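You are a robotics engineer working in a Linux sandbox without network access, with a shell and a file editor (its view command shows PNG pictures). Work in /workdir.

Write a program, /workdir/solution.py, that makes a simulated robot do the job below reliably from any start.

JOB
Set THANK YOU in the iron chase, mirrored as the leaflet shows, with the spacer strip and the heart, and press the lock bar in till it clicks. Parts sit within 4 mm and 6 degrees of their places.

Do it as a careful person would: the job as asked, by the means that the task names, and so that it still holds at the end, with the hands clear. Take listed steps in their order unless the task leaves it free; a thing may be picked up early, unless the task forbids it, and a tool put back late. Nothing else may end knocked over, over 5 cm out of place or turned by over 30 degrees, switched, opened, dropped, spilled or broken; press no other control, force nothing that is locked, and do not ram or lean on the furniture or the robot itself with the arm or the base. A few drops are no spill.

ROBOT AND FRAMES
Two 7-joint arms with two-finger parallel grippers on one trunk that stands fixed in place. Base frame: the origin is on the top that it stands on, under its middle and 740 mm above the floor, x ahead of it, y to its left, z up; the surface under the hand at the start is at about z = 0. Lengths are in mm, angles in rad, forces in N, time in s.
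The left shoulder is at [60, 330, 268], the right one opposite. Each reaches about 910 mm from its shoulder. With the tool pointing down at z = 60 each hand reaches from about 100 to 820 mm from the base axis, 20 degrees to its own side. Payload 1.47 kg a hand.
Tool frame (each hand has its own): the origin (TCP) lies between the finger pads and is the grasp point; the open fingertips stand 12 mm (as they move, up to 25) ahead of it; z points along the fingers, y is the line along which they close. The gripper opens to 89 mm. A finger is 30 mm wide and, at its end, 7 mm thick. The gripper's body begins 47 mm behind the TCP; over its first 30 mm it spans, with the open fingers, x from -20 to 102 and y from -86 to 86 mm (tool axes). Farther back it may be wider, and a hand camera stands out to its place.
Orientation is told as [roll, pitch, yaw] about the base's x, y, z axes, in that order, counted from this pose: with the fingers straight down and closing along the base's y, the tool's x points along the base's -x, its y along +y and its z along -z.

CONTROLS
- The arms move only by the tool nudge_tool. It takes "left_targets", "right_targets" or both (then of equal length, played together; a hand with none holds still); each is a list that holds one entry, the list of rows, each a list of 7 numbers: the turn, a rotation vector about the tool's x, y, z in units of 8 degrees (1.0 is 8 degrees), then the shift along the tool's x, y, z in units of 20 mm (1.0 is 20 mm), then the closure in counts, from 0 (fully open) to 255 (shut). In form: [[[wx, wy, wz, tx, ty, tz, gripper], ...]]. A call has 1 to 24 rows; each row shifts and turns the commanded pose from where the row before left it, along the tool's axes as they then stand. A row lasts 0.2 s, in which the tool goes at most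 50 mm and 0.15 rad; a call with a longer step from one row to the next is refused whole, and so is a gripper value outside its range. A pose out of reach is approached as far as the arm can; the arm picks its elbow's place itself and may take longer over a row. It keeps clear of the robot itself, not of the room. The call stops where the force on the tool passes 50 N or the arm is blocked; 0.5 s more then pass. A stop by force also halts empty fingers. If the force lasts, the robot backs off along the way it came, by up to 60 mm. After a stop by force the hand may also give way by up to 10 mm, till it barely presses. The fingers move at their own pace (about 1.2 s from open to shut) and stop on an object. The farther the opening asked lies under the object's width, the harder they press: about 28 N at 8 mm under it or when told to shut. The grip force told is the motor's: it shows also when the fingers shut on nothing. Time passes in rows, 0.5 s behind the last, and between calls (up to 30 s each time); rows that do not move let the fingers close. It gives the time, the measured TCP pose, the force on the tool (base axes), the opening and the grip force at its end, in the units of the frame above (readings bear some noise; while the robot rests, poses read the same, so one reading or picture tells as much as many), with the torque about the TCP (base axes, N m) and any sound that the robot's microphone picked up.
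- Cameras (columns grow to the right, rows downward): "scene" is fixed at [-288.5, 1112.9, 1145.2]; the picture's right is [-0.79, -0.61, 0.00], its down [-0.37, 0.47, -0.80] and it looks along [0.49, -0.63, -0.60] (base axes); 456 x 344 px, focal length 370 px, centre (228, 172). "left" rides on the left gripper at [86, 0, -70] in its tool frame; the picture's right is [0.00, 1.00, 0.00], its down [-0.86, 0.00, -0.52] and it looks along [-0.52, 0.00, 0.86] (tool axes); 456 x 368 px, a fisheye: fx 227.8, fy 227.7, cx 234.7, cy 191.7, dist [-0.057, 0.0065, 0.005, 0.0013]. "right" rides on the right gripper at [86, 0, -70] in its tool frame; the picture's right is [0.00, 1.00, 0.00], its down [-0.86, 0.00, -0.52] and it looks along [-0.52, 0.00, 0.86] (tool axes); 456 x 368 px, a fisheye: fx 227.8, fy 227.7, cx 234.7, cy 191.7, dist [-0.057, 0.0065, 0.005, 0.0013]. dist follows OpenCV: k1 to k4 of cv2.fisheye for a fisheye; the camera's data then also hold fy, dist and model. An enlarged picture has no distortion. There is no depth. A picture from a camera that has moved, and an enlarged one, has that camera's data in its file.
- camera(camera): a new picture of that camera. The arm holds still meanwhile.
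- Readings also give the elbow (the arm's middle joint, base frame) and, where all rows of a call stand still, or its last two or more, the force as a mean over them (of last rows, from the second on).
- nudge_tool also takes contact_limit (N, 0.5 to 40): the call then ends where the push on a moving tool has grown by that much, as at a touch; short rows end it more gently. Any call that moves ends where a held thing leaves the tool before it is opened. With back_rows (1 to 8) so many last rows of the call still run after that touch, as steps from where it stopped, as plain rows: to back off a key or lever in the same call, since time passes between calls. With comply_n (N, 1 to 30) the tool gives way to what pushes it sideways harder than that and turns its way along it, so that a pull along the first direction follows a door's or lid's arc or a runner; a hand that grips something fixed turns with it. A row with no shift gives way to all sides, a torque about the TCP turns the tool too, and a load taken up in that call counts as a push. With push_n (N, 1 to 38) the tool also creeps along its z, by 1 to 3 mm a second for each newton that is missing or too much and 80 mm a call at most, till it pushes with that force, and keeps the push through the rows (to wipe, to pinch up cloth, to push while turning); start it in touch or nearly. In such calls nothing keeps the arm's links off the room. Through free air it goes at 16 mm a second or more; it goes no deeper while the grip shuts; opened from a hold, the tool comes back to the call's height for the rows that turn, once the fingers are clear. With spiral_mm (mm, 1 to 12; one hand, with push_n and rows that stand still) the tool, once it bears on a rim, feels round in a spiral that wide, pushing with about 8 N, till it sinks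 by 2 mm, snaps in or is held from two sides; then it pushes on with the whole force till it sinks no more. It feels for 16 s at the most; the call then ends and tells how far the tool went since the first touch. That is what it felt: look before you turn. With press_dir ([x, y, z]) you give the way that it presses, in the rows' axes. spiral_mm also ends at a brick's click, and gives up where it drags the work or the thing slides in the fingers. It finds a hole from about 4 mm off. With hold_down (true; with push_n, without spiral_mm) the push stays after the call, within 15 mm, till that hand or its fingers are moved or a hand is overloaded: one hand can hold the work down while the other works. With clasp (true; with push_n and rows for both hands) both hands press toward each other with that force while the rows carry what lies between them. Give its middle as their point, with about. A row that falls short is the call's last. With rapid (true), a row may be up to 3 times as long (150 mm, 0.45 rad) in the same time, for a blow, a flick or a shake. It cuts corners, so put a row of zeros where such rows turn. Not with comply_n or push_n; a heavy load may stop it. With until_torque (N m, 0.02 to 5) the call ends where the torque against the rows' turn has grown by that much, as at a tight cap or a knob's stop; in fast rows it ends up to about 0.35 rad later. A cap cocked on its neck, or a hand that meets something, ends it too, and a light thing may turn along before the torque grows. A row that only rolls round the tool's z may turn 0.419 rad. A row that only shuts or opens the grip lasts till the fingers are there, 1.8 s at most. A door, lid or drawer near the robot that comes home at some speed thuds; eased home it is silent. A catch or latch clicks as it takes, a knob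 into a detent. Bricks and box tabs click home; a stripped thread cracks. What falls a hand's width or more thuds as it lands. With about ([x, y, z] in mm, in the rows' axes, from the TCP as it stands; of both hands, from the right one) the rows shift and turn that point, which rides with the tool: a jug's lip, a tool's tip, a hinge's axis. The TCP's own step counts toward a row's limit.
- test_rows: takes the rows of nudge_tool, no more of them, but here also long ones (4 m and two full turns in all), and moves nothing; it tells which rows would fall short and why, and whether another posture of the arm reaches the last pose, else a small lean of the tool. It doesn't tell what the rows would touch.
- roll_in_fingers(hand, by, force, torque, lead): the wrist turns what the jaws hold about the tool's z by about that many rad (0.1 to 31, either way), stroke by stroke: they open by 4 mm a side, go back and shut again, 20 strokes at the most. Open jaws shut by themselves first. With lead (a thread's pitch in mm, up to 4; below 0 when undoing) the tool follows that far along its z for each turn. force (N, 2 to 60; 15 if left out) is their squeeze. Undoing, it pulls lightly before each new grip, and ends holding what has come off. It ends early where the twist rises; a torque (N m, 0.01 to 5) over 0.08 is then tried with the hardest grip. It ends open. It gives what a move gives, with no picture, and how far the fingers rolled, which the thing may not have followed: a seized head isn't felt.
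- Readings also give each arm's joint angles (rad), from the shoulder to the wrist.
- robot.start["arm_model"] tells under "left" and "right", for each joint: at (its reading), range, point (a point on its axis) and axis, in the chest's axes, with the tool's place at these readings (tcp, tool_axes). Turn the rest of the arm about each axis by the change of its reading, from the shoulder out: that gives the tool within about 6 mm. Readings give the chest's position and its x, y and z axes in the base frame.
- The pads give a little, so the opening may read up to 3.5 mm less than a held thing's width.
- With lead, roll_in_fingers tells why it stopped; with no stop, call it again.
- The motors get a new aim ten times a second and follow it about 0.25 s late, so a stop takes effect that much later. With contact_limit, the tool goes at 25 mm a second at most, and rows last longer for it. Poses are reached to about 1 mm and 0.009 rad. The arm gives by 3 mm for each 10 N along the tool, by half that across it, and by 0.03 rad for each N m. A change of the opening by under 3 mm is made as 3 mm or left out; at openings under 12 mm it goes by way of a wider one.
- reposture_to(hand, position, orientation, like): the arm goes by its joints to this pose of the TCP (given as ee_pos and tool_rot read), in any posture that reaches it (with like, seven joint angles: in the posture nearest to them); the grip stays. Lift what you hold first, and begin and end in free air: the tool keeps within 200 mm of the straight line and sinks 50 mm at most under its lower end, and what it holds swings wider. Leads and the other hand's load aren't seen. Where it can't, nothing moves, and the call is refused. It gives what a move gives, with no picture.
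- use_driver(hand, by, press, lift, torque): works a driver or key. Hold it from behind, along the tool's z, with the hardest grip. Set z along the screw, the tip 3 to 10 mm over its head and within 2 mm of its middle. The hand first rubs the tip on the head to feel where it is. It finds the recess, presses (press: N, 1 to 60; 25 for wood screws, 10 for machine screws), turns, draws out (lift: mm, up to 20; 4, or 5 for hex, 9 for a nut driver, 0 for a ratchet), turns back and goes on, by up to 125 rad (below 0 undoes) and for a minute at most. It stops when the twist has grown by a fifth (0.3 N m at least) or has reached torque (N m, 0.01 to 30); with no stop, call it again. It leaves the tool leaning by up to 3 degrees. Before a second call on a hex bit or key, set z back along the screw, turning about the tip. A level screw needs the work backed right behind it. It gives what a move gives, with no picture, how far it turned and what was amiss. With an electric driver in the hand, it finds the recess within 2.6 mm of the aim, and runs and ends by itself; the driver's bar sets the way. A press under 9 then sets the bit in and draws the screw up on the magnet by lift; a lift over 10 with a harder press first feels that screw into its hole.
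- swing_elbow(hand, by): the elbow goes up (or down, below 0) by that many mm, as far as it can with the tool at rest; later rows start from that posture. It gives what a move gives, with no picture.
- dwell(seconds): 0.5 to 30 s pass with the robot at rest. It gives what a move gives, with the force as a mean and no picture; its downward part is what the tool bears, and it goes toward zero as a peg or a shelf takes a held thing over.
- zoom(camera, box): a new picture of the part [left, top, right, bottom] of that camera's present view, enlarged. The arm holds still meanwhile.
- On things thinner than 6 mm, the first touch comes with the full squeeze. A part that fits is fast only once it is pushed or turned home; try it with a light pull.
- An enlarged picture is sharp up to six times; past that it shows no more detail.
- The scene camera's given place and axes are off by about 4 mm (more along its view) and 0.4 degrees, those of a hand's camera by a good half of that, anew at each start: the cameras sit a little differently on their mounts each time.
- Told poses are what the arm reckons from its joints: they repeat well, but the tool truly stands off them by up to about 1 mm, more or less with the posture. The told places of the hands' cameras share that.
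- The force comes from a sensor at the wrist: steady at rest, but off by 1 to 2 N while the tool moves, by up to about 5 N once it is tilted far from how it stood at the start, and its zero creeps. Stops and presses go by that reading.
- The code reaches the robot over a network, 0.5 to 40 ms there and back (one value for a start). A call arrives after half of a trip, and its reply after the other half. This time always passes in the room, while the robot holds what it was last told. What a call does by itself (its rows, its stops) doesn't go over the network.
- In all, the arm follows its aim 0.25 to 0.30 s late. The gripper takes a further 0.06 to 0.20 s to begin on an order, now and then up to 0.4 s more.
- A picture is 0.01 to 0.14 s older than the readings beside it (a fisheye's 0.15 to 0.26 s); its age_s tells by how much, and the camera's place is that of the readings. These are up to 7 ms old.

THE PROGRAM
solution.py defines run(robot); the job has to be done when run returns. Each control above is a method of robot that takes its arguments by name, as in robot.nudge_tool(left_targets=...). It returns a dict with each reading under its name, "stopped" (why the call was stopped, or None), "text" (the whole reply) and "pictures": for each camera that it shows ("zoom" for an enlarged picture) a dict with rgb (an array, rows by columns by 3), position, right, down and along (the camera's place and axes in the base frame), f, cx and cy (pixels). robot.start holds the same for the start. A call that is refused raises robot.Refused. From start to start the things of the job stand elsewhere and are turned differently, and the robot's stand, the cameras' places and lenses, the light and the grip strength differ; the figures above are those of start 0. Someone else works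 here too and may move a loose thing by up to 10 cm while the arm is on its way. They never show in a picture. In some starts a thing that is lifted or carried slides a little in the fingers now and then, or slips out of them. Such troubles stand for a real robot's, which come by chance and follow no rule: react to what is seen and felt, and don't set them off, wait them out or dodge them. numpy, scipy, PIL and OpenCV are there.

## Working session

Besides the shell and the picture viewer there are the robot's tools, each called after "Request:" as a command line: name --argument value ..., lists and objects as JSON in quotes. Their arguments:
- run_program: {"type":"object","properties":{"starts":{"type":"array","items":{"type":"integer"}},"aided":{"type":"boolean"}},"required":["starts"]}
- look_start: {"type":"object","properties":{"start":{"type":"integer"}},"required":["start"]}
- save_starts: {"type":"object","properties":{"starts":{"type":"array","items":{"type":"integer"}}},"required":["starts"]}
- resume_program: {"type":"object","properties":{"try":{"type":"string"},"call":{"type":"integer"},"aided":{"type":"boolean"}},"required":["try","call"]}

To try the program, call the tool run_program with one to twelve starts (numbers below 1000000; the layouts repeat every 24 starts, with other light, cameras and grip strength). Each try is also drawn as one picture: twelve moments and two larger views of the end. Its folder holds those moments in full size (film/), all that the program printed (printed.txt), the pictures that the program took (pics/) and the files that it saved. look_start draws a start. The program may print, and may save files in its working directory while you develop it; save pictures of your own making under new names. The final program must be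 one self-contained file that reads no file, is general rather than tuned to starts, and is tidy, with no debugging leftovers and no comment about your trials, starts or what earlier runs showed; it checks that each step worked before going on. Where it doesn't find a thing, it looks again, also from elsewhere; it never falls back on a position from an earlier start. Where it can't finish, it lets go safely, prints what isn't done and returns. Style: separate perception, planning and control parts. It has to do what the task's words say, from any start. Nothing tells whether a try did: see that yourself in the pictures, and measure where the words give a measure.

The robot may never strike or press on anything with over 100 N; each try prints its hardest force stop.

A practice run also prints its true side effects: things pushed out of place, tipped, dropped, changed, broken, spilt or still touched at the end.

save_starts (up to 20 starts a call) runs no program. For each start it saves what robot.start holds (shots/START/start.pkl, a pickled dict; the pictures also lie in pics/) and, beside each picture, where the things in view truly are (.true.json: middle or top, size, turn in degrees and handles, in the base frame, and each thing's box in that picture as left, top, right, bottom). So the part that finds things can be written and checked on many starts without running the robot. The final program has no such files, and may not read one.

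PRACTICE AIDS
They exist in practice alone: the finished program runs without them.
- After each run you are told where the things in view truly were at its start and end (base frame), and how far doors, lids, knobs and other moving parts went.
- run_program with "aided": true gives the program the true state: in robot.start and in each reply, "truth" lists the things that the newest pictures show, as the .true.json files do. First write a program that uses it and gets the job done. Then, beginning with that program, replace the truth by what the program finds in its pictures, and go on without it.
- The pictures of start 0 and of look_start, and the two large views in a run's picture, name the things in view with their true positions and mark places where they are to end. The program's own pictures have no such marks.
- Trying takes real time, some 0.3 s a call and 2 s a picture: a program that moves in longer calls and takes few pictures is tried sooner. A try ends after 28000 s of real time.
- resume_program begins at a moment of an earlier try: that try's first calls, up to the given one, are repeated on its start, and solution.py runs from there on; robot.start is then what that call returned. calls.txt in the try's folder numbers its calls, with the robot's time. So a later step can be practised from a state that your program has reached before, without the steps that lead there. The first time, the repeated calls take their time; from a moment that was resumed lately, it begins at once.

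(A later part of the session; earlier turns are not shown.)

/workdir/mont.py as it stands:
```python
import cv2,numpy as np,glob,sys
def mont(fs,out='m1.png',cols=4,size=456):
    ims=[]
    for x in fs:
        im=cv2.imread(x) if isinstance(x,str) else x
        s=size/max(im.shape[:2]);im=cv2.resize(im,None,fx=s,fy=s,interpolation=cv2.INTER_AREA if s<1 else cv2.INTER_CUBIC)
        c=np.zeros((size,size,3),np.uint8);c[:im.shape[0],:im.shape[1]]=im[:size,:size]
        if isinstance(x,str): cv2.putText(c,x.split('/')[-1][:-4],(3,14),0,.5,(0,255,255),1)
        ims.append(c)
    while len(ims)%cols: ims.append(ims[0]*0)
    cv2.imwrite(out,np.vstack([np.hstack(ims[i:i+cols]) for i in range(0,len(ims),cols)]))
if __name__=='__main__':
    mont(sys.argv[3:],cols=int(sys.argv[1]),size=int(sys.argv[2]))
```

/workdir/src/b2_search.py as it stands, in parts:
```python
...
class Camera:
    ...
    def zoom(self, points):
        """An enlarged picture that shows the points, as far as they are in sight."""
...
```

Request:
run_program --starts '[249,250,251,252,253,254,255,256,257,258,259,264]'

```text
start 249: the program ran to its end; ended at 850 s after 557 calls; force stops 0; side effects: none; picture: runs/067_start249/film.png
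truly, at the start (base frame, mm): iron chase middle [158.0, -42.0, 17.0], turned 173.0 degrees; letter t block middle [323.0, 386.0, 20.0], turned 45.0 degrees; letter h block middle [470.0, -29.0, 17.0], turned 68.0 degrees; letter a block middle [179.0, 598.0, 20.0], turned 159.0 degrees; letter n block middle [265.0, 352.0, 20.0], turned -10.0 degrees; letter k block middle [367.0, 238.0, 20.0], turned -103.0 degrees; letter y block middle [364.0, 467.0, 20.0], turned 1.0 degrees; letter o block middle [172.0, 483.0, 20.0], turned -29.0 degrees; letter u block middle [164.0, -159.0, 20.0], turned 124.0 degrees; heart block middle [375.0, 105.0, 20.0], turned 167.0 degrees; spacer strip middle [387.0, 349.0, 17.0], turned -86.0 degrees; lock bar middle [337.0, 639.0, 16.0], turned 4.0 degrees; letter l block middle [310.0, 560.0, 20.0], turned -100.0 degrees; green work mat middle [310.0, 200.0, 4.0], turned -90.0 degrees; letter e block middle [225.0, 420.0, 20.0], turned -86.0 degrees; receipt printer plug middle [770.0, 30.0, 186.0], turned 90.0 degrees
truly, at the end (base frame, mm): iron chase middle [157.0, -42.0, 17.0], turned 173.0 degrees; letter t block middle [96.0, -69.0, 18.0], turned 173.0 degrees; letter h block middle [123.0, -73.0, 21.0], turned 173.0 degrees; letter a block middle [151.0, -76.0, 23.0], turned 173.0 degrees; letter n block middle [181.0, -79.0, 25.0], turned -7.0 degrees; letter k block middle [208.0, -83.0, 28.0], turned 173.0 degrees; letter y block middle [102.0, -19.0, 19.0], turned 173.0 degrees; letter o block middle [132.0, -22.0, 21.0], turned -7.0 degrees; letter u block middle [160.0, -26.0, 24.0], turned 173.0 degrees; heart block middle [200.0, -30.0, 27.0], turned 173.0 degrees; spacer strip middle [155.0, -51.0, 21.0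], turned -7.0 degrees; lock bar middle [162.0, 4.0, 23.0], turned 174.0 degrees; letter l block middle [310.0, 560.0, 20.0], turned -100.0 degrees
Again: the arm does not get there.
Again: the arm does not get there.
Again: the arm does not get there.
Again: the arm does not get there.
THANK YOU is set and locked.

start 250: the program ran to its end; ended at 910 s after 589 calls; force stops 0; side effects: none; picture: runs/067_start250/film.png
truly, at the start (base frame, mm): iron chase middle [252.0, 67.0, 18.0], turned -172.0 degrees; letter t block middle [335.0, 303.0, 20.0], turned 97.0 degrees; letter h block middle [428.0, -64.0, 20.0], turned -29.0 degrees; letter a block middle [206.0, 501.0, 19.0], turned -65.0 degrees; letter n block middle [259.0, -82.0, 20.0], turned 38.0 degrees; letter k block middle [194.0, 400.0, 19.0], turned 81.0 degrees; letter y block middle [383.0, 85.0, 20.0], turned 69.0 degrees; letter o block middle [307.0, 490.0, 20.0], turned -64.0 degrees; letter u block middle [220.0, -404.0, 20.0], turned -128.0 degrees; heart block middle [542.0, -226.0, 12.0], turned 174.0 degrees; spacer strip middle [469.0, 112.0, 17.0], turned -124.0 degrees; lock bar middle [484.0, 465.0, 16.0], turned 86.0 degrees; letter l block middle [349.0, 395.0, 20.0], turned -100.0 degrees; wood type leaflet middle [629.0, 294.0, 133.0], turned -90.0 degrees; letter e block middle [265.0, 255.0, 20.0], turned -86.0 degrees; green work mat middle [351.0, 35.0, 4.0], turned -90.0 degrees
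truly, at the end (base frame, mm): iron chase middle [252.0, 67.0, 18.0], turned -172.0 degrees; letter t block middle [200.0, 25.0, 24.0], turned -172.0 degrees; letter h block middle [227.0, 29.0, 24.0], turned 8.0 degrees; letter a block middle [256.0, 33.0, 24.0], turned -172.0 degrees; letter n block middle [285.0, 37.0, 24.0], turned -172.0 degrees; letter k block middle [312.0, 41.0, 24.0], turned -172.0 degrees; letter y block middle [193.0, 75.0, 24.0], turned -172.0 degrees; letter o block middle [223.0, 80.0, 24.0], turned 8.0 degrees; letter u block middle [251.0, 84.0, 24.0], turned -172.0 degrees; heart block middle [291.0, 90.0, 24.0], turned -172.0 degrees; spacer strip middle [252.0, 58.0, 21.0], turned 8.0 degrees; lock bar middle [245.0, 113.0, 23.0], turned 8.0 degrees
Again: the A slipped out.
Again: the lock bar slipped out.
THANK YOU is set and locked.

start 251: the program ran to its end; ended at 892 s after 536 calls; force stops 0; side effects: none; picture: runs/067_start251/film.png
truly, at the start (base frame, mm): iron chase middle [179.0, 29.0, 18.0], turned -110.0 degrees; letter t block middle [405.0, 104.0, 20.0], turned 45.0 degrees; letter h block middle [411.0, -110.0, 20.0], turned -79.0 degrees; letter a block middle [448.0, 453.0, 20.0], turned -19.0 degrees; letter n block middle [140.0, 186.0, 16.0], turned 73.0 degrees; letter k block middle [189.0, 403.0, 20.0], turned 8.0 degrees; letter y block middle [438.0, 263.0, 20.0], turned -85.0 degrees; letter o block middle [424.0, 356.0, 20.0], turned -109.0 degrees; letter u block middle [176.0, -400.0, 20.0], turned -46.0 degrees; heart block middle [476.0, -331.0, 17.0], turned -122.0 degrees; spacer strip middle [336.0, 215.0, 17.0], turned -1.0 degrees; lock bar middle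 [349.0, 506.0, 16.0], turned 29.0 degrees; wood type leaflet middle [584.0, 240.0, 133.0], turned -90.0 degrees; receipt printer plug middle [770.0, -120.0, 186.0], turned 90.0 degrees; outlet box middle [770.0, -120.0, 172.0], turned 90.0 degrees; letter e block middle [225.0, 270.0, 20.0], turned -86.0 degrees
truly, at the end (base frame, mm): iron chase middle [179.0, 28.0, 18.0], turned -110.0 degrees; letter t block middle [191.0, -37.0, 24.0], turned -110.0 degrees; letter h block middle [201.0, -11.0, 24.0], turned 70.0 degrees; letter a block middle [211.0, 16.0, 24.0], turned -110.0 degrees; letter n block middle [221.0, 44.0, 24.0], turned -110.0 degrees; letter k block middle [231.0, 70.0, 24.0], turned -110.0 degrees; letter y block middle [144.0, -19.0, 24.0], turned -110.0 degrees; letter o block middle [154.0, 9.0, 24.0], turned 70.0 degrees; letter u block middle [164.0, 36.0, 24.0], turned -110.0 degrees; heart block middle [178.0, 74.0, 24.0], turned -110.0 degrees; spacer strip middle [187.0, 25.0, 21.0], turned 70.0 degrees; lock bar middle [135.0, 45.0, 23.0], turned -110.0 degrees
THANK YOU is set and locked.

start 252: the program ran to its end; ended at 874 s after 552 calls; force stops 0; side effects: none; picture: runs/067_start252/film.png
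truly, at the start (base frame, mm): iron chase middle [244.0, 169.0, 18.0], turned 103.0 degrees; letter t block middle [195.0, 426.0, 17.0], turned -119.0 degrees; letter h block middle [378.0, -18.0, 20.0], turned -166.0 degrees; letter a block middle [345.0, 308.0, 20.0], turned 8.0 degrees; letter n block middle [310.0, 23.0, 20.0], turned 31.0 degrees; letter k block middle [194.0, 347.0, 17.0], turned 44.0 degrees; letter y block middle [494.0, 282.0, 20.0], turned -129.0 degrees; letter o block middle [251.0, 579.0, 20.0], turned 105.0 degrees; letter u block middle [176.0, -135.0, 15.0], turned 60.0 degrees; heart block middle [483.0, -79.0, 20.0], turned -129.0 degrees; spacer strip middle [417.0, 361.0, 17.0], turned 10.0 degrees; lock bar middle [251.0, 493.0, 16.0], turned -176.0 degrees; receipt printer plug middle [820.0, -20.0, 186.0], turned 90.0 degrees; outlet box middle [820.0, -20.0, 172.0], turned 90.0 degrees; green work mat middle [354.0, 149.0, 4.0], turned -90.0 degrees; butterfly seal box middle [872.0, 111.0, 180.0], turned -89.0 degrees
truly, at the end (base frame, mm): iron chase middle [244.0, 169.0, 18.0], turned 103.0 degrees; letter t block middle [198.0, 218.0, 24.0], turned 103.0 degrees; letter h block middle [204.0, 191.0, 24.0], turned -77.0 degrees; letter a block middle [210.0, 163.0, 24.0], turned 103.0 degrees; letter n block middle [217.0, 134.0, 24.0], turned 103.0 degrees; letter k block middle [223.0, 106.0, 24.0], turned 102.0 degrees; letter y block middle [248.0, 228.0, 24.0], turned 102.0 degrees; letter o block middle [254.0, 199.0, 24.0], turned 102.0 degrees; letter u block middle [261.0, 171.0, 24.0], turned 102.0 degrees; heart block middle [269.0, 131.0, 24.0], turned 102.0 degrees; spacer strip middle [235.0, 168.0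, 21.0], turned -78.0 degrees; lock bar middle [290.0, 180.0, 23.0], turned -77.0 degrees
Again: the A is not where it was.
THANK YOU is set and locked.

start 253: the program ran to its end; ended at 1008 s after 635 calls; force stops 0; side effects: none; picture: runs/067_start253/film.png
truly, at the start (base frame, mm): iron chase middle [173.0, -492.0, 18.0], turned 179.0 degrees; letter t block middle [160.0, 93.0, 20.0], turned -146.0 degrees; letter h block middle [355.0, -410.0, 20.0], turned -100.0 degrees; letter a block middle [147.0, 219.0, 18.0], turned 101.0 degrees; letter n block middle [249.0, -377.0, 20.0], turned -101.0 degrees; letter k block middle [166.0, -28.0, 20.0], turned -65.0 degrees; letter y block middle [216.0, 235.0, 20.0], turned 66.0 degrees; letter o block middle [418.0, 191.0, 20.0], turned 176.0 degrees; letter u block middle [159.0, -321.0, 20.0], turned 152.0 degrees; heart block middle [366.0, -502.0, 20.0], turned 94.0 degrees; spacer strip middle [359.0, -80.0, 17.0], turned 154.0 degrees; lock bar middle [309.0, 48.0, 16.0], turned 85.0 degrees; wood type leaflet middle [584.0, 70.0, 133.0], turned -89.0 degrees; green work mat middle [300.0, -198.0, 4.0], turned -91.0 degrees; letter e block middle [218.0, 23.0, 20.0], turned -87.0 degrees; letter l block middle [305.0, 161.0, 20.0], turned -101.0 degrees
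truly, at the end (base frame, mm): iron chase middle [172.0, -492.0, 18.0], turned 179.0 degrees; letter t block middle [114.0, -525.0, 24.0], turned 179.0 degrees; letter h block middle [142.0, -526.0, 24.0], turned -1.0 degrees; letter a block middle [171.0, -526.0, 24.0], turned 179.0 degrees; letter n block middle [201.0, -526.0, 24.0], turned 179.0 degrees; letter k block middle [228.0, -527.0, 24.0], turned 179.0 degrees; letter y block middle [116.0, -474.0, 24.0], turned 179.0 degrees; letter o block middle [146.0, -475.0, 24.0], turned -1.0 degrees; letter u block middle [175.0, -475.0, 24.0], turned 179.0 degrees; heart block middle [215.0, -476.0, 24.0], turned 179.0 degrees; spacer strip middle [173.0, -501.0, 21.0], turned -1.0 degrees; lock bar middle [173.0, -445.0, 23.0], turned -1.0 degrees
Again: the N is not where it was.
Again: the arm was held up.
Again: the arm does not get there.
Again: the arm does not get there.
Again: the arm does not get there.
Again: the arm does not get there.
THANK YOU is set and locked.

start 254: the program ran to its end; ended at 847 s after 558 calls; force stops 0; side effects: none; picture: runs/067_start254/film.png
truly, at the start (base frame, mm): iron chase middle [190.0, 21.0, 18.0], turned -168.0 degrees; letter t block middle [299.0, 196.0, 20.0], turned 105.0 degrees; letter h block middle [380.0, -312.0, 20.0], turned 153.0 degrees; letter a block middle [360.0, 178.0, 20.0], turned 15.0 degrees; letter n block middle [238.0, 136.0, 20.0], turned -79.0 degrees; letter k block middle [291.0, 288.0, 20.0], turned -48.0 degrees; letter y block middle [443.0, 390.0, 20.0], turned -130.0 degrees; letter o block middle [236.0, 546.0, 20.0], turned 22.0 degrees; letter u block middle [85.0, -187.0, 12.0], turned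 -44.0 degrees; heart block middle [475.0, -86.0, 17.0], turned 57.0 degrees; spacer strip middle [411.0, 282.0, 17.0], turned 119.0 degrees; lock bar middle [257.0, 436.0, 16.0], turned 96.0 degrees; wood type leaflet middle [584.0, 290.0, 133.0], turned -90.0 degrees; letter l block middle [310.0, 460.0, 20.0], turned -100.0 degrees; green work mat middle [310.0, 100.0, 4.0], turned -90.0 degrees; letter e block middle [225.0, 320.0, 20.0], turned -86.0 degrees
truly, at the end (base frame, mm): iron chase middle [190.0, 21.0, 18.0], turned -168.0 degrees; letter t block middle [141.0, -25.0, 24.0], turned -168.0 degrees; letter h block middle [168.0, -19.0, 24.0], turned -168.0 degrees; letter a block middle [196.0, -13.0, 24.0], turned -168.0 degrees; letter n block middle [225.0, -6.0, 24.0], turned 12.0 degrees; letter k block middle [252.0, 0.0, 24.0], turned -168.0 degrees; letter y block middle [131.0, 26.0, 24.0], turned -168.0 degrees; letter o block middle [160.0, 32.0, 24.0], turned -168.0 degrees; letter u block middle [188.0, 38.0, 24.0], turned -168.0 degrees; heart block middle [228.0, 47.0, 24.0], turned -168.0 degrees; spacer strip middle [192.0, 13.0, 21.0], turned -168.0 degrees; lock bar middle [180.0, 67.0, 23.0], turned 12.0 degrees
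Again: the arm does not get there.
Again: the arm does not get there.
THANK YOU is set and locked.

start 255: the program ran to its end; ended at 811 s after 519 calls; force stops 0; side effects: none; picture: runs/067_start255/film.png
truly, at the start (base frame, mm): iron chase middle [180.0, 97.0, 18.0], turned 2.0 degrees; letter t block middle [157.0, 478.0, 17.0], turned -20.0 degrees; letter h block middle [476.0, 31.0, 17.0], turned 89.0 degrees; letter a block middle [158.0, 583.0, 18.0], turned 172.0 degrees; letter k block middle [320.0, 626.0, 20.0], turned 7.0 degrees; letter y block middle [240.0, 648.0, 20.0], turned 84.0 degrees; letter o block middle [238.0, 382.0, 20.0], turned 12.0 degrees; letter u block middle [237.0, -43.0, 20.0], turned 27.0 degrees; heart block middle [480.0, -50.0, 17.0], turned -32.0 degrees; spacer strip middle [279.0, 476.0, 17.0], turned -7.0 degrees; lock bar middle [452.0, 622.0, 16.0], turned 87.0 degrees; outlet box middle [770.0, 30.0, 172.0], turned 90.0 degrees; green work mat middle [314.0, 215.0, 4.0], turned -90.0 degrees; planet seal box middle [819.0, 217.0, 167.0], turned -86.0 degrees; letter l block middle [315.0, 575.0, 20.0], turned -100.0 degrees; wood type leaflet middle [580.0, 395.0, 133.0], turned -89.0 degrees
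truly, at the end (base frame, mm): iron chase middle [180.0, 98.0, 18.0], turned 2.0 degrees; letter t block middle [237.0, 133.0, 24.0], turned 2.0 degrees; letter h block middle [209.0, 132.0, 24.0], turned 2.0 degrees; letter a block middle [180.0, 132.0, 24.0], turned 2.0 degrees; letter n block middle [151.0, 131.0, 24.0], turned 2.0 degrees; letter k block middle [123.0, 130.0, 24.0], turned 2.0 degrees; letter y block middle [237.0, 82.0, 24.0], turned 1.0 degrees; letter o block middle [208.0, 81.0, 24.0], turned 2.0 degrees; letter u block middle [179.0, 81.0, 24.0], turned 2.0 degrees; heart block middle [138.0, 79.0, 24.0], turned 2.0 degrees; spacer strip middle [181.0, 106.0, 21.0], turned 2.0 degrees; lock bar middle [182.0, 50.0, 23.0], turned -178.0 degrees; letter l block middle [315.0, 575.0, 20.0], turned -100.0 degrees
THANK YOU is set and locked.

start 256: the program ran to its end; ended at 948 s after 608 calls; force stops 0; side effects: none; picture: runs/067_start256/film.png
truly, at the start (base frame, mm): iron chase middle [183.0, 62.0, 18.0], turned -137.0 degrees; letter t block middle [448.0, 116.0, 20.0], turned -168.0 degrees; letter h block middle [402.0, -337.0, 20.0], turned 3.0 degrees; letter a block middle [261.0, 331.0, 20.0], turned 95.0 degrees; letter n block middle [145.0, -114.0, 17.0], turned -64.0 degrees; letter k block middle [422.0, 359.0, 20.0], turned -62.0 degrees; letter y block middle [151.0, 260.0, 17.0], turned 7.0 degrees; letter o block middle [233.0, 490.0, 20.0], turned 73.0 degrees; letter u block middle [32.0, -112.0, 12.0], turned 108.0 degrees; heart block middle [483.0, -235.0, 16.0], turned 63.0 degrees; spacer strip middle [408.0, 237.0, 17.0], turned -116.0 degrees; lock bar middle [421.0,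 464.0, 16.0], turned -127.0 degrees; letter l block middle [310.0, 410.0, 20.0], turned -100.0 degrees; wood type leaflet middle [584.0, 240.0, 133.0], turned -90.0 degrees; letter e block middle [225.0, 270.0, 20.0], turned -86.0 degrees; green work mat middle [310.0, 50.0, 4.0], turned -90.0 degrees
truly, at the end (base frame, mm): iron chase middle [183.0, 62.0, 18.0], turned -137.0 degrees; letter t block middle [164.0, -2.0, 24.0], turned -137.0 degrees; letter a block middle [206.0, 36.0, 24.0], turned -137.0 degrees; letter k block middle [248.0, 75.0, 24.0], turned -137.0 degrees; letter y block middle [130.0, 36.0, 24.0], turned -137.0 degrees; letter o block middle [152.0, 56.0, 24.0], turned -137.0 degrees; letter u block middle [173.0, 76.0, 24.0], turned -137.0 degrees; heart block middle [203.0, 103.0, 24.0], turned -137.0 degrees; spacer strip middle [189.0, 56.0, 21.0], turned 43.0 degrees; lock bar middle [151.0, 97.0, 23.0], turned 43.0 degrees
Again: the A does not lie right in its slot.
Again: the O is not where it was.
Again: the arm does not get there.
Again: the arm does not get there.
Again: the arm does not get there.
THANK YOU is set and locked.

start 257: the program ran to its end; ended at 832 s after 534 calls; force stops 0; side effects: none; picture: runs/067_start257/film.png
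truly, at the start (base frame, mm): iron chase middle [247.0, 163.0, 18.0], turned -113.0 degrees; letter t block middle [441.0, 257.0, 20.0], turned 167.0 degrees; letter h block middle [368.0, -83.0, 20.0], turned 10.0 degrees; letter a block middle [179.0, 552.0, 20.0], turned -69.0 degrees; letter n block middle [235.0, 349.0, 20.0], turned 53.0 degrees; letter k block middle [446.0, 472.0, 20.0], turned -156.0 degrees; letter y block middle [334.0, 443.0, 20.0], turned -147.0 degrees; letter o block middle [380.0, 272.0, 20.0], turned 14.0 degrees; letter u block middle [173.0, -155.0, 20.0], turned -32.0 degrees; heart block middle [421.0, 91.0, 20.0], turned -76.0 degrees; spacer strip middle [182.0, 417.0, 17.0], turned 94.0 degrees; lock bar middle [220.0, 646.0, 16.0], turned 159.0 degrees; letter l block middle [316.0, 581.0, 20.0], turned -99.0 degrees; green work mat middle [318.0, 221.0, 4.0], turned -90.0 degrees; letter e block middle [231.0, 440.0, 20.0], turned -86.0 degrees; receipt printer plug middle [770.0, 30.0, 186.0], turned 90.0 degrees
truly, at the end (base frame, mm): iron chase middle [247.0, 163.0, 18.0], turned -113.0 degrees; letter t block middle [256.0, 97.0, 24.0], turned -113.0 degrees; letter h block middle [267.0, 122.0, 24.0], turned -113.0 degrees; letter a block middle [278.0, 149.0, 24.0], turned -113.0 degrees; letter n block middle [290.0, 176.0, 24.0], turned -113.0 degrees; letter k block middle [300.0, 202.0, 24.0], turned -113.0 degrees; letter y block middle [210.0, 117.0, 24.0], turned -113.0 degrees; letter o block middle [221.0, 145.0, 24.0], turned -113.0 degrees; letter u block middle [232.0, 171.0, 24.0], turned -113.0 degrees; heart block middle [248.0, 209.0, 24.0], turned -113.0 degrees; spacer strip middle [255.0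, 159.0, 21.0], turned -113.0 degrees; lock bar middle [204.0, 181.0, 23.0], turned 67.0 degrees; letter l block middle [316.0, 581.0, 20.0], turned -99.0 degrees
THANK YOU is set and locked.

start 258: the program ran to its end; ended at 846 s after 538 calls; force stops 0; side effects: none; picture: runs/067_start258/film.png
truly, at the start (base frame, mm): iron chase middle [236.0, 150.0, 18.0], turned 117.0 degrees; letter t block middle [491.0, 246.0, 20.0], turned -148.0 degrees; letter h block middle [338.0, -111.0, 20.0], turned -78.0 degrees; letter a block middle [291.0, 566.0, 20.0], turned 48.0 degrees; letter n block middle [317.0, 291.0, 20.0], turned -113.0 degrees; letter k block middle [382.0, 296.0, 20.0], turned -40.0 degrees; letter y block middle [198.0, 426.0, 17.0], turned 30.0 degrees; letter o block middle [338.0, 373.0, 20.0], turned 13.0 degrees; letter u block middle [240.0, -94.0, 20.0], turned 115.0 degrees; heart block middle [333.0, -37.0, 20.0], turned -129.0 degrees; spacer strip middle [435.0, 320.0, 17.0], turned -86.0 degrees; lock bar middle [480.0, 449.0, 16.0], turned 100.0 degrees; letter l block middle [360.0, 510.0, 20.0], turned -100.0 degrees; letter e block middle [275.0, 370.0, 20.0], turned -86.0 degrees; green work mat middle [360.0, 150.0, 4.0], turned -90.0 degrees; wood type leaflet middle [631.0, 327.0, 133.0], turned -91.0 degrees
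truly, at the end (base frame, mm): iron chase middle [236.0, 150.0, 18.0], turned 117.0 degrees; letter t block middle [179.0, 186.0, 24.0], turned 117.0 degrees; letter h block middle [192.0, 161.0, 24.0], turned -63.0 degrees; letter a block middle [205.0, 135.0, 24.0], turned 117.0 degrees; letter n block middle [218.0, 109.0, 24.0], turned -63.0 degrees; letter k block middle [231.0, 85.0, 24.0], turned 117.0 degrees; letter y block middle [226.0, 209.0, 24.0], turned 117.0 degrees; letter o block middle [239.0, 182.0, 24.0], turned -63.0 degrees; letter u block middle [252.0, 156.0, 24.0], turned 117.0 degrees; heart block middle [270.0, 120.0, 24.0], turned 117.0 degrees; spacer strip middle [228.0, 146.0, 21.0], turned -63.0 degrees; lock bar middle [278.0, 172.0, 23.0], turned -63.0 degrees
THANK YOU is set and locked.

start 259: the program ran to its end; ended at 923 s after 613 calls; force stops 0; side effects: none; picture: runs/067_start259/film.png
truly, at the start (base frame, mm): iron chase middle [161.0, -26.0, 18.0], turned 102.0 degrees; letter t block middle [168.0, 600.0, 20.0], turned 19.0 degrees; letter h block middle [309.0, 66.0, 20.0], turned -172.0 degrees; letter a block middle [220.0, 521.0, 20.0], turned -98.0 degrees; letter n block middle [173.0, 266.0, 20.0], turned -130.0 degrees; letter k block middle [446.0, 428.0, 20.0], turned 88.0 degrees; letter y block middle [387.0, 489.0, 20.0], turned 158.0 degrees; letter o block middle [162.0, 498.0, 20.0], turned -22.0 degrees; heart block middle [471.0, -94.0, 18.0], turned 52.0 degrees; spacer strip middle [369.0, 335.0, 17.0], turned -53.0 degrees; lock bar middle [334.0, 643.0, 16.0], turned -9.0 degrees; receipt printer plug middle [770.0, 30.0, 186.0], turned 90.0 degrees; outlet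 box middle [770.0, 30.0, 172.0], turned 90.0 degrees; green work mat middle [310.0, 200.0, 4.0], turned -90.0 degrees; letter l block middle [310.0, 560.0, 20.0], turned -100.0 degrees; butterfly seal box middle [822.0, 158.0, 192.0], turned -92.0 degrees
truly, at the end (base frame, mm): iron chase middle [160.0, -26.0, 18.0], turned 102.0 degrees; letter t block middle [114.0, 23.0, 24.0], turned 102.0 degrees; letter h block middle [120.0, -4.0, 24.0], turned -78.0 degrees; letter a block middle [126.0, -32.0, 24.0], turned 102.0 degrees; letter n block middle [132.0, -61.0, 24.0], turned -78.0 degrees; letter k block middle [138.0, -88.0, 24.0], turned 102.0 degrees; letter o block middle [170.0, 4.0, 24.0], turned -78.0 degrees; letter u block middle [177.0, -24.0, 24.0], turned 102.0 degrees; heart block middle [185.0, -64.0, 24.0], turned 102.0 degrees; spacer strip middle [151.0, -27.0, 21.0], turned -78.0 degrees; lock bar middle [206.0, -16.0, 23.0], turned 102.0 degrees; letter l block middle [310.0, 560.0, 20.0], turned -100.0 degrees
Again: the arm does not get there.
Again: the arm does not get there.
Again: the arm does not get there.
Again: the arm does not get there.
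Again: the arm does not get there.
Again: the arm does not get there.
Again: the heart slipped out.
Again: the heart slipped out.
THANK YOU is set and locked.

start 264: the program ran to its end; ended at 902 s after 601 calls; force stops 0; side effects: none; picture: runs/067_start264/film.png
truly, at the start (base frame, mm): iron chase middle [295.0, 150.0, 18.0], turned -90.0 degrees; letter t block middle [494.0, 337.0, 20.0], turned -112.0 degrees; letter h block middle [349.0, -5.0, 20.0], turned -102.0 degrees; letter a block middle [195.0, 473.0, 16.0], turned -158.0 degrees; letter n block middle [137.0, 35.0, 12.0], turned -172.0 degrees; letter k block middle [221.0, 561.0, 20.0], turned 134.0 degrees; letter y block middle [339.0, 359.0, 20.0], turned -84.0 degrees; letter o block middle [416.0, 303.0, 20.0], turned -75.0 degrees; letter u block middle [238.0, -94.0, 20.0], turned -6.0 degrees; heart block middle [357.0, -91.0, 20.0], turned -75.0 degrees; spacer strip middle [207.0, 305.0, 17.0], turned 158.0 degrees; lock bar middle [399.0, 413.0, 16.0], turned 90.0 degrees; letter l block middle [360.0, 510.0, 20.0], turned -100.0 degrees; green work mat middle [360.0, 150.0, 4.0], turned -90.0 degrees; wood type leaflet middle [634.0, 340.0, 133.0], turned -90.0 degrees; letter e block middle [275.0, 370.0, 20.0], turned -86.0 degrees
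truly, at the end (base frame, mm): iron chase middle [295.0, 150.0, 18.0], turned -90.0 degrees; letter t block middle [329.0, 93.0, 24.0], turned -90.0 degrees; letter h block middle [329.0, 120.0, 24.0], turned 90.0 degrees; letter a block middle [329.0, 149.0, 24.0], turned -90.0 degrees; letter n block middle [329.0, 179.0, 24.0], turned 90.0 degrees; letter k block middle [329.0, 206.0, 24.0], turned -90.0 degrees; letter y block middle [278.0, 93.0, 24.0], turned -90.0 degrees; letter o block middle [278.0, 123.0, 24.0], turned 90.0 degrees; letter u block middle [278.0, 152.0, 24.0], turned -90.0 degrees; heart block middle [278.0, 193.0, 24.0], turned -90.0 degrees; spacer strip middle [304.0, 149.0, 21.0], turned -90.0 degrees; lock bar middle [248.0, 150.0, 23.0], turned 90.0 degrees
Again: the A is not where it was.
Again: the spacer does not go in.
Again: the K does not lie right in its slot.
THANK YOU is set and locked.
```

```bash
cd /workdir; cat dev/ends.py; head -c 600 dev/ends/060.txt; ls runs/067_start256/film runs/067_start256/pics | tail -22; cmp solution.py dev/final_067.py && cmp solution.py runs/067_start256/solution.py && echo same
```

```text
import sys,numpy as np
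ns={}; exec(open('/workdir/src/a_geometry.py').read(),ns)
S=dict(ns['BLOCKS'],spacer=ns['SPACER'],bar=ns['LOCK_BAR'])
for l in open(sys.argv[1]):
    w=l.split(); c=np.array(w[1].split(','),float); a=np.radians(c[3]); R=np.array([[np.cos(a),np.sin(a)],[-np.sin(a),np.cos(a)]])
    worst=(0,'');ang=0;seen=set()
    for n,v in zip(w[2::2],w[3::2]):
        v=np.array(v.split(','),float); s=S[n]; seen.add(s)
        want=ns['slot_of'](s)[:2,3]-ns['PLAY']/2*(bool(s.relief),1)   # centred in the play
        d=np.linalg.norm(R@(v[:2]-c[:2])-want); worst=max(worst,(d,n))
        p=180 if s.reversible else 360; ang=max(ang,abs((v[3]-c[3]+p/2)%p-p/2))
    print(w[0],'worst %.1f mm (%s), %.0f deg'%(*worst,ang),'not listed:',[s.name for s in ns['STEPS'] if s not in seen])
236 303,17,18,-163 T 258,-33,24,-163 H 284,-25,24,-163 A 312,-16,24,-163 N 340,-7,24,17 K 367,1,24,-163 Y 244,16,24,-163 O 272,25,24,-163 U 300,33,24,-163 heart 339,45,24,-163 spacer 305,8,21,-163 bar 289,62,23,-163
237 172,199,18,89 T 138,257,24,89 H 138,229,24,89 A 137,200,24,89 N 137,171,24,-91 K 137,143,24,89 Y 189,255,24,89 O 189,225,24,-91 U 189,196,24,89 heart 188,156,24,89 spacer 163,200,21,-91 bar 219,198,23,-91
238 302,-8,18,77 T 281,55,24,77 H 275,28,24,77 A 269,0,24,77 N 263,-29,24,-103 K 257,-56,24,77 Y 331,43,24,77 O 324,15,24,77 U 318,-14,24,77 heart 309,-54,24,77 spacer 294,-6,644_zoom.json
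644_zoom.png
645_zoom.json
645_zoom.png
646_zoom.json
646_zoom.png
647_zoom.json
647_zoom.png
648_zoom.json
648_zoom.png
649_zoom.json
649_zoom.png
650_zoom.json
650_zoom.png
651_zoom.json
651_zoom.png
652_zoom.json
652_zoom.png
653_zoom.json
653_zoom.png
654_zoom.json
654_zoom.png
same
```

```bash
cd /workdir && cat > dev/ends/067.txt <<'E'
249 157,-42,17,173 T 96,-69,18,173 H 123,-73,21,173 A 151,-76,23,173 N 181,-79,25,-7 K 208,-83,28,173 Y 102,-19,19,173 O 132,-22,21,-7 U 160,-26,24,173 heart 200,-30,27,173 spacer 155,-51,21,-7 bar 162,4,23,174
250 252,67,18,-172 T 200,25,24,-172 H 227,29,24,8 A 256,33,24,-172 N 285,37,24,-172 K 312,41,24,-172 Y 193,75,24,-172 O 223,80,24,8 U 251,84,24,-172 heart 291,90,24,-172 spacer 252,58,21,8 bar 245,113,23,8
251 179,28,18,-110 T 191,-37,24,-110 H 201,-11,24,70 A 211,16,24,-110 N 221,44,24,-110 K 231,70,24,-110 Y 144,-19,24,-110 O 154,9,24,70 U 164,36,24,-110 heart 178,74,24,-110 spacer 187,25,21,70 bar 135,45,23,-110
252 244,169,18,103 T 198,218,24,103 H 204,191,24,-77 A 210,163,24,103 N 217,134,24,103 K 223,106,24,102 Y 248,228,24,102 O 254,199,24,102 U 261,171,24,102 heart 269,131,24,102 spacer 235,168,21,-78 bar 290,180,23,-77
253 172,-492,18,179 T 114,-525,24,179 H 142,-526,24,-1 A 171,-526,24,179 N 201,-526,24,179 K 228,-527,24,179 Y 116,-474,24,179 O 146,-475,24,-1 U 175,-475,24,179 heart 215,-476,24,179 spacer 173,-501,21,-1 bar 173,-445,23,-1
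254 190,21,18,-168 T 141,-25,24,-168 H 168,-19,24,-168 A 196,-13,24,-168 N 225,-6,24,12 K 252,0,24,-168 Y 131,26,24,-168 O 160,32,24,-168 U 188,38,24,-168 heart 228,47,24,-168 spacer 192,13,21,-168 bar 180,67,23,12
255 180,98,18,2 T 237,133,24,2 H 209,132,24,2 A 180,132,24,2 N 151,131,24,2 K 123,130,24,2 Y 237,82,24,1 O 208,81,24,2 U 179,81,24,2 heart 138,79,24,2 spacer 181,106,21,2 bar 182,50,23,-178
256 183,62,18,-137 T 164,-2,24,-137 A 206,36,24,-137 K 248,75,24,-137 Y 130,36,24,-137 O 152,56,24,-137 U 173,76,24,-137 heart 203,103,24,-137 spacer 189,56,21,43 bar 151,97,23,43
257 247,163,18,-113 T 256,97,24,-113 H 267,122,24,-113 A 278,149,24,-113 N 290,176,24,-113 K 300,202,24,-113 Y 210,117,24,-113 O 221,145,24,-113 U 232,171,24,-113 heart 248,209,24,-113 spacer 255,159,21,-113 bar 204,181,23,67
258 236,150,18,117 T 179,186,24,117 H 192,161,24,-63 A 205,135,24,117 N 218,109,24,-63 K 231,85,24,117 Y 226,209,24,117 O 239,182,24,-63 U 252,156,24,117 heart 270,120,24,117 spacer 228,146,21,-63 bar 278,172,23,-63
259 160,-26,18,102 T 114,23,24,102 H 120,-4,24,-78 A 126,-32,24,102 N 132,-61,24,-78 K 138,-88,24,102 O 170,4,24,-78 U 177,-24,24,102 heart 185,-64,24,102 spacer 151,-27,21,-78 bar 206,-16,23,102
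264 295,150,18,-90 T 329,93,24,-90 H 329,120,24,90 A 329,149,24,-90 N 329,179,24,90 K 329,206,24,-90 Y 278,93,24,-90 O 278,123,24,90 U 278,152,24,-90 heart 278,193,24,-90 spacer 304,149,21,-90 bar 248,150,23,90
E
python3 dev/ends.py dev/ends/067.txt; cat runs/067_*/printed.txt | sort | uniq -c; python3 - <<'E'
import glob,os,sys
sys.path.insert(0,'/workdir')
from mont import mont
out=[]
for s in (249,256,259,264):
    d=f'/workdir/runs/067_start{s}/'
    p=sorted(glob.glob(d+'pics/*zoom.png'),key=lambda x:int(os.path.basename(x).split('_')[0]))
    out+=p[-15:-13]
mont(out,cols=4,size=380)
E
```

```text
249 worst 2.1 mm (Y), 1 deg not listed: []
250 worst 2.1 mm (Y), 0 deg not listed: []
251 worst 1.1 mm (bar), 0 deg not listed: []
252 worst 2.1 mm (A), 1 deg not listed: []
253 worst 1.5 mm (spacer), 0 deg not listed: []
254 worst 1.6 mm (T), 0 deg not listed: []
255 worst 1.8 mm (T), 1 deg not listed: []
256 worst 1.5 mm (A), 0 deg not listed: ['H', 'N']
257 worst 1.8 mm (Y), 0 deg not listed: []
258 worst 1.7 mm (T), 0 deg not listed: []
259 worst 1.8 mm (O), 0 deg not listed: ['Y']
264 worst 1.4 mm (spacer), 0 deg not listed: []
      1 Again: the A does not lie right in its slot.
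      2 Again: the A is not where it was.
      1 Again: the A slipped out.
      1 Again: the K does not lie right in its slot.
      1 Again: the N is not where it was.
      1 Again: the O is not where it was.
     19 Again: the arm does not get there.
      1 Again: the arm was held up.
      2 Again: the heart slipped out.
      1 Again: the lock bar slipped out.
      1 Again: the spacer does not go in.
     12 THANK YOU is set and locked.
```

View /workdir/m1.png

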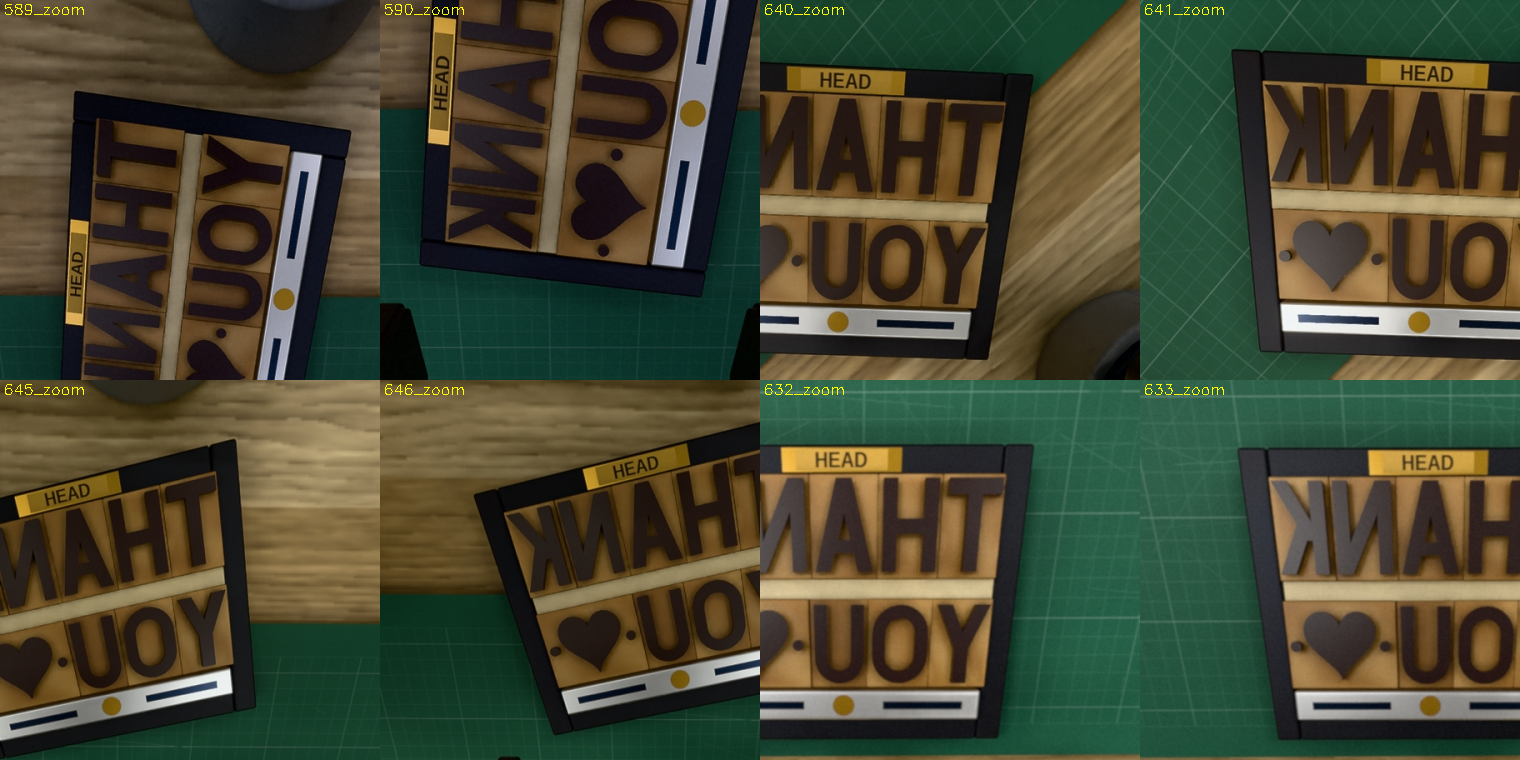

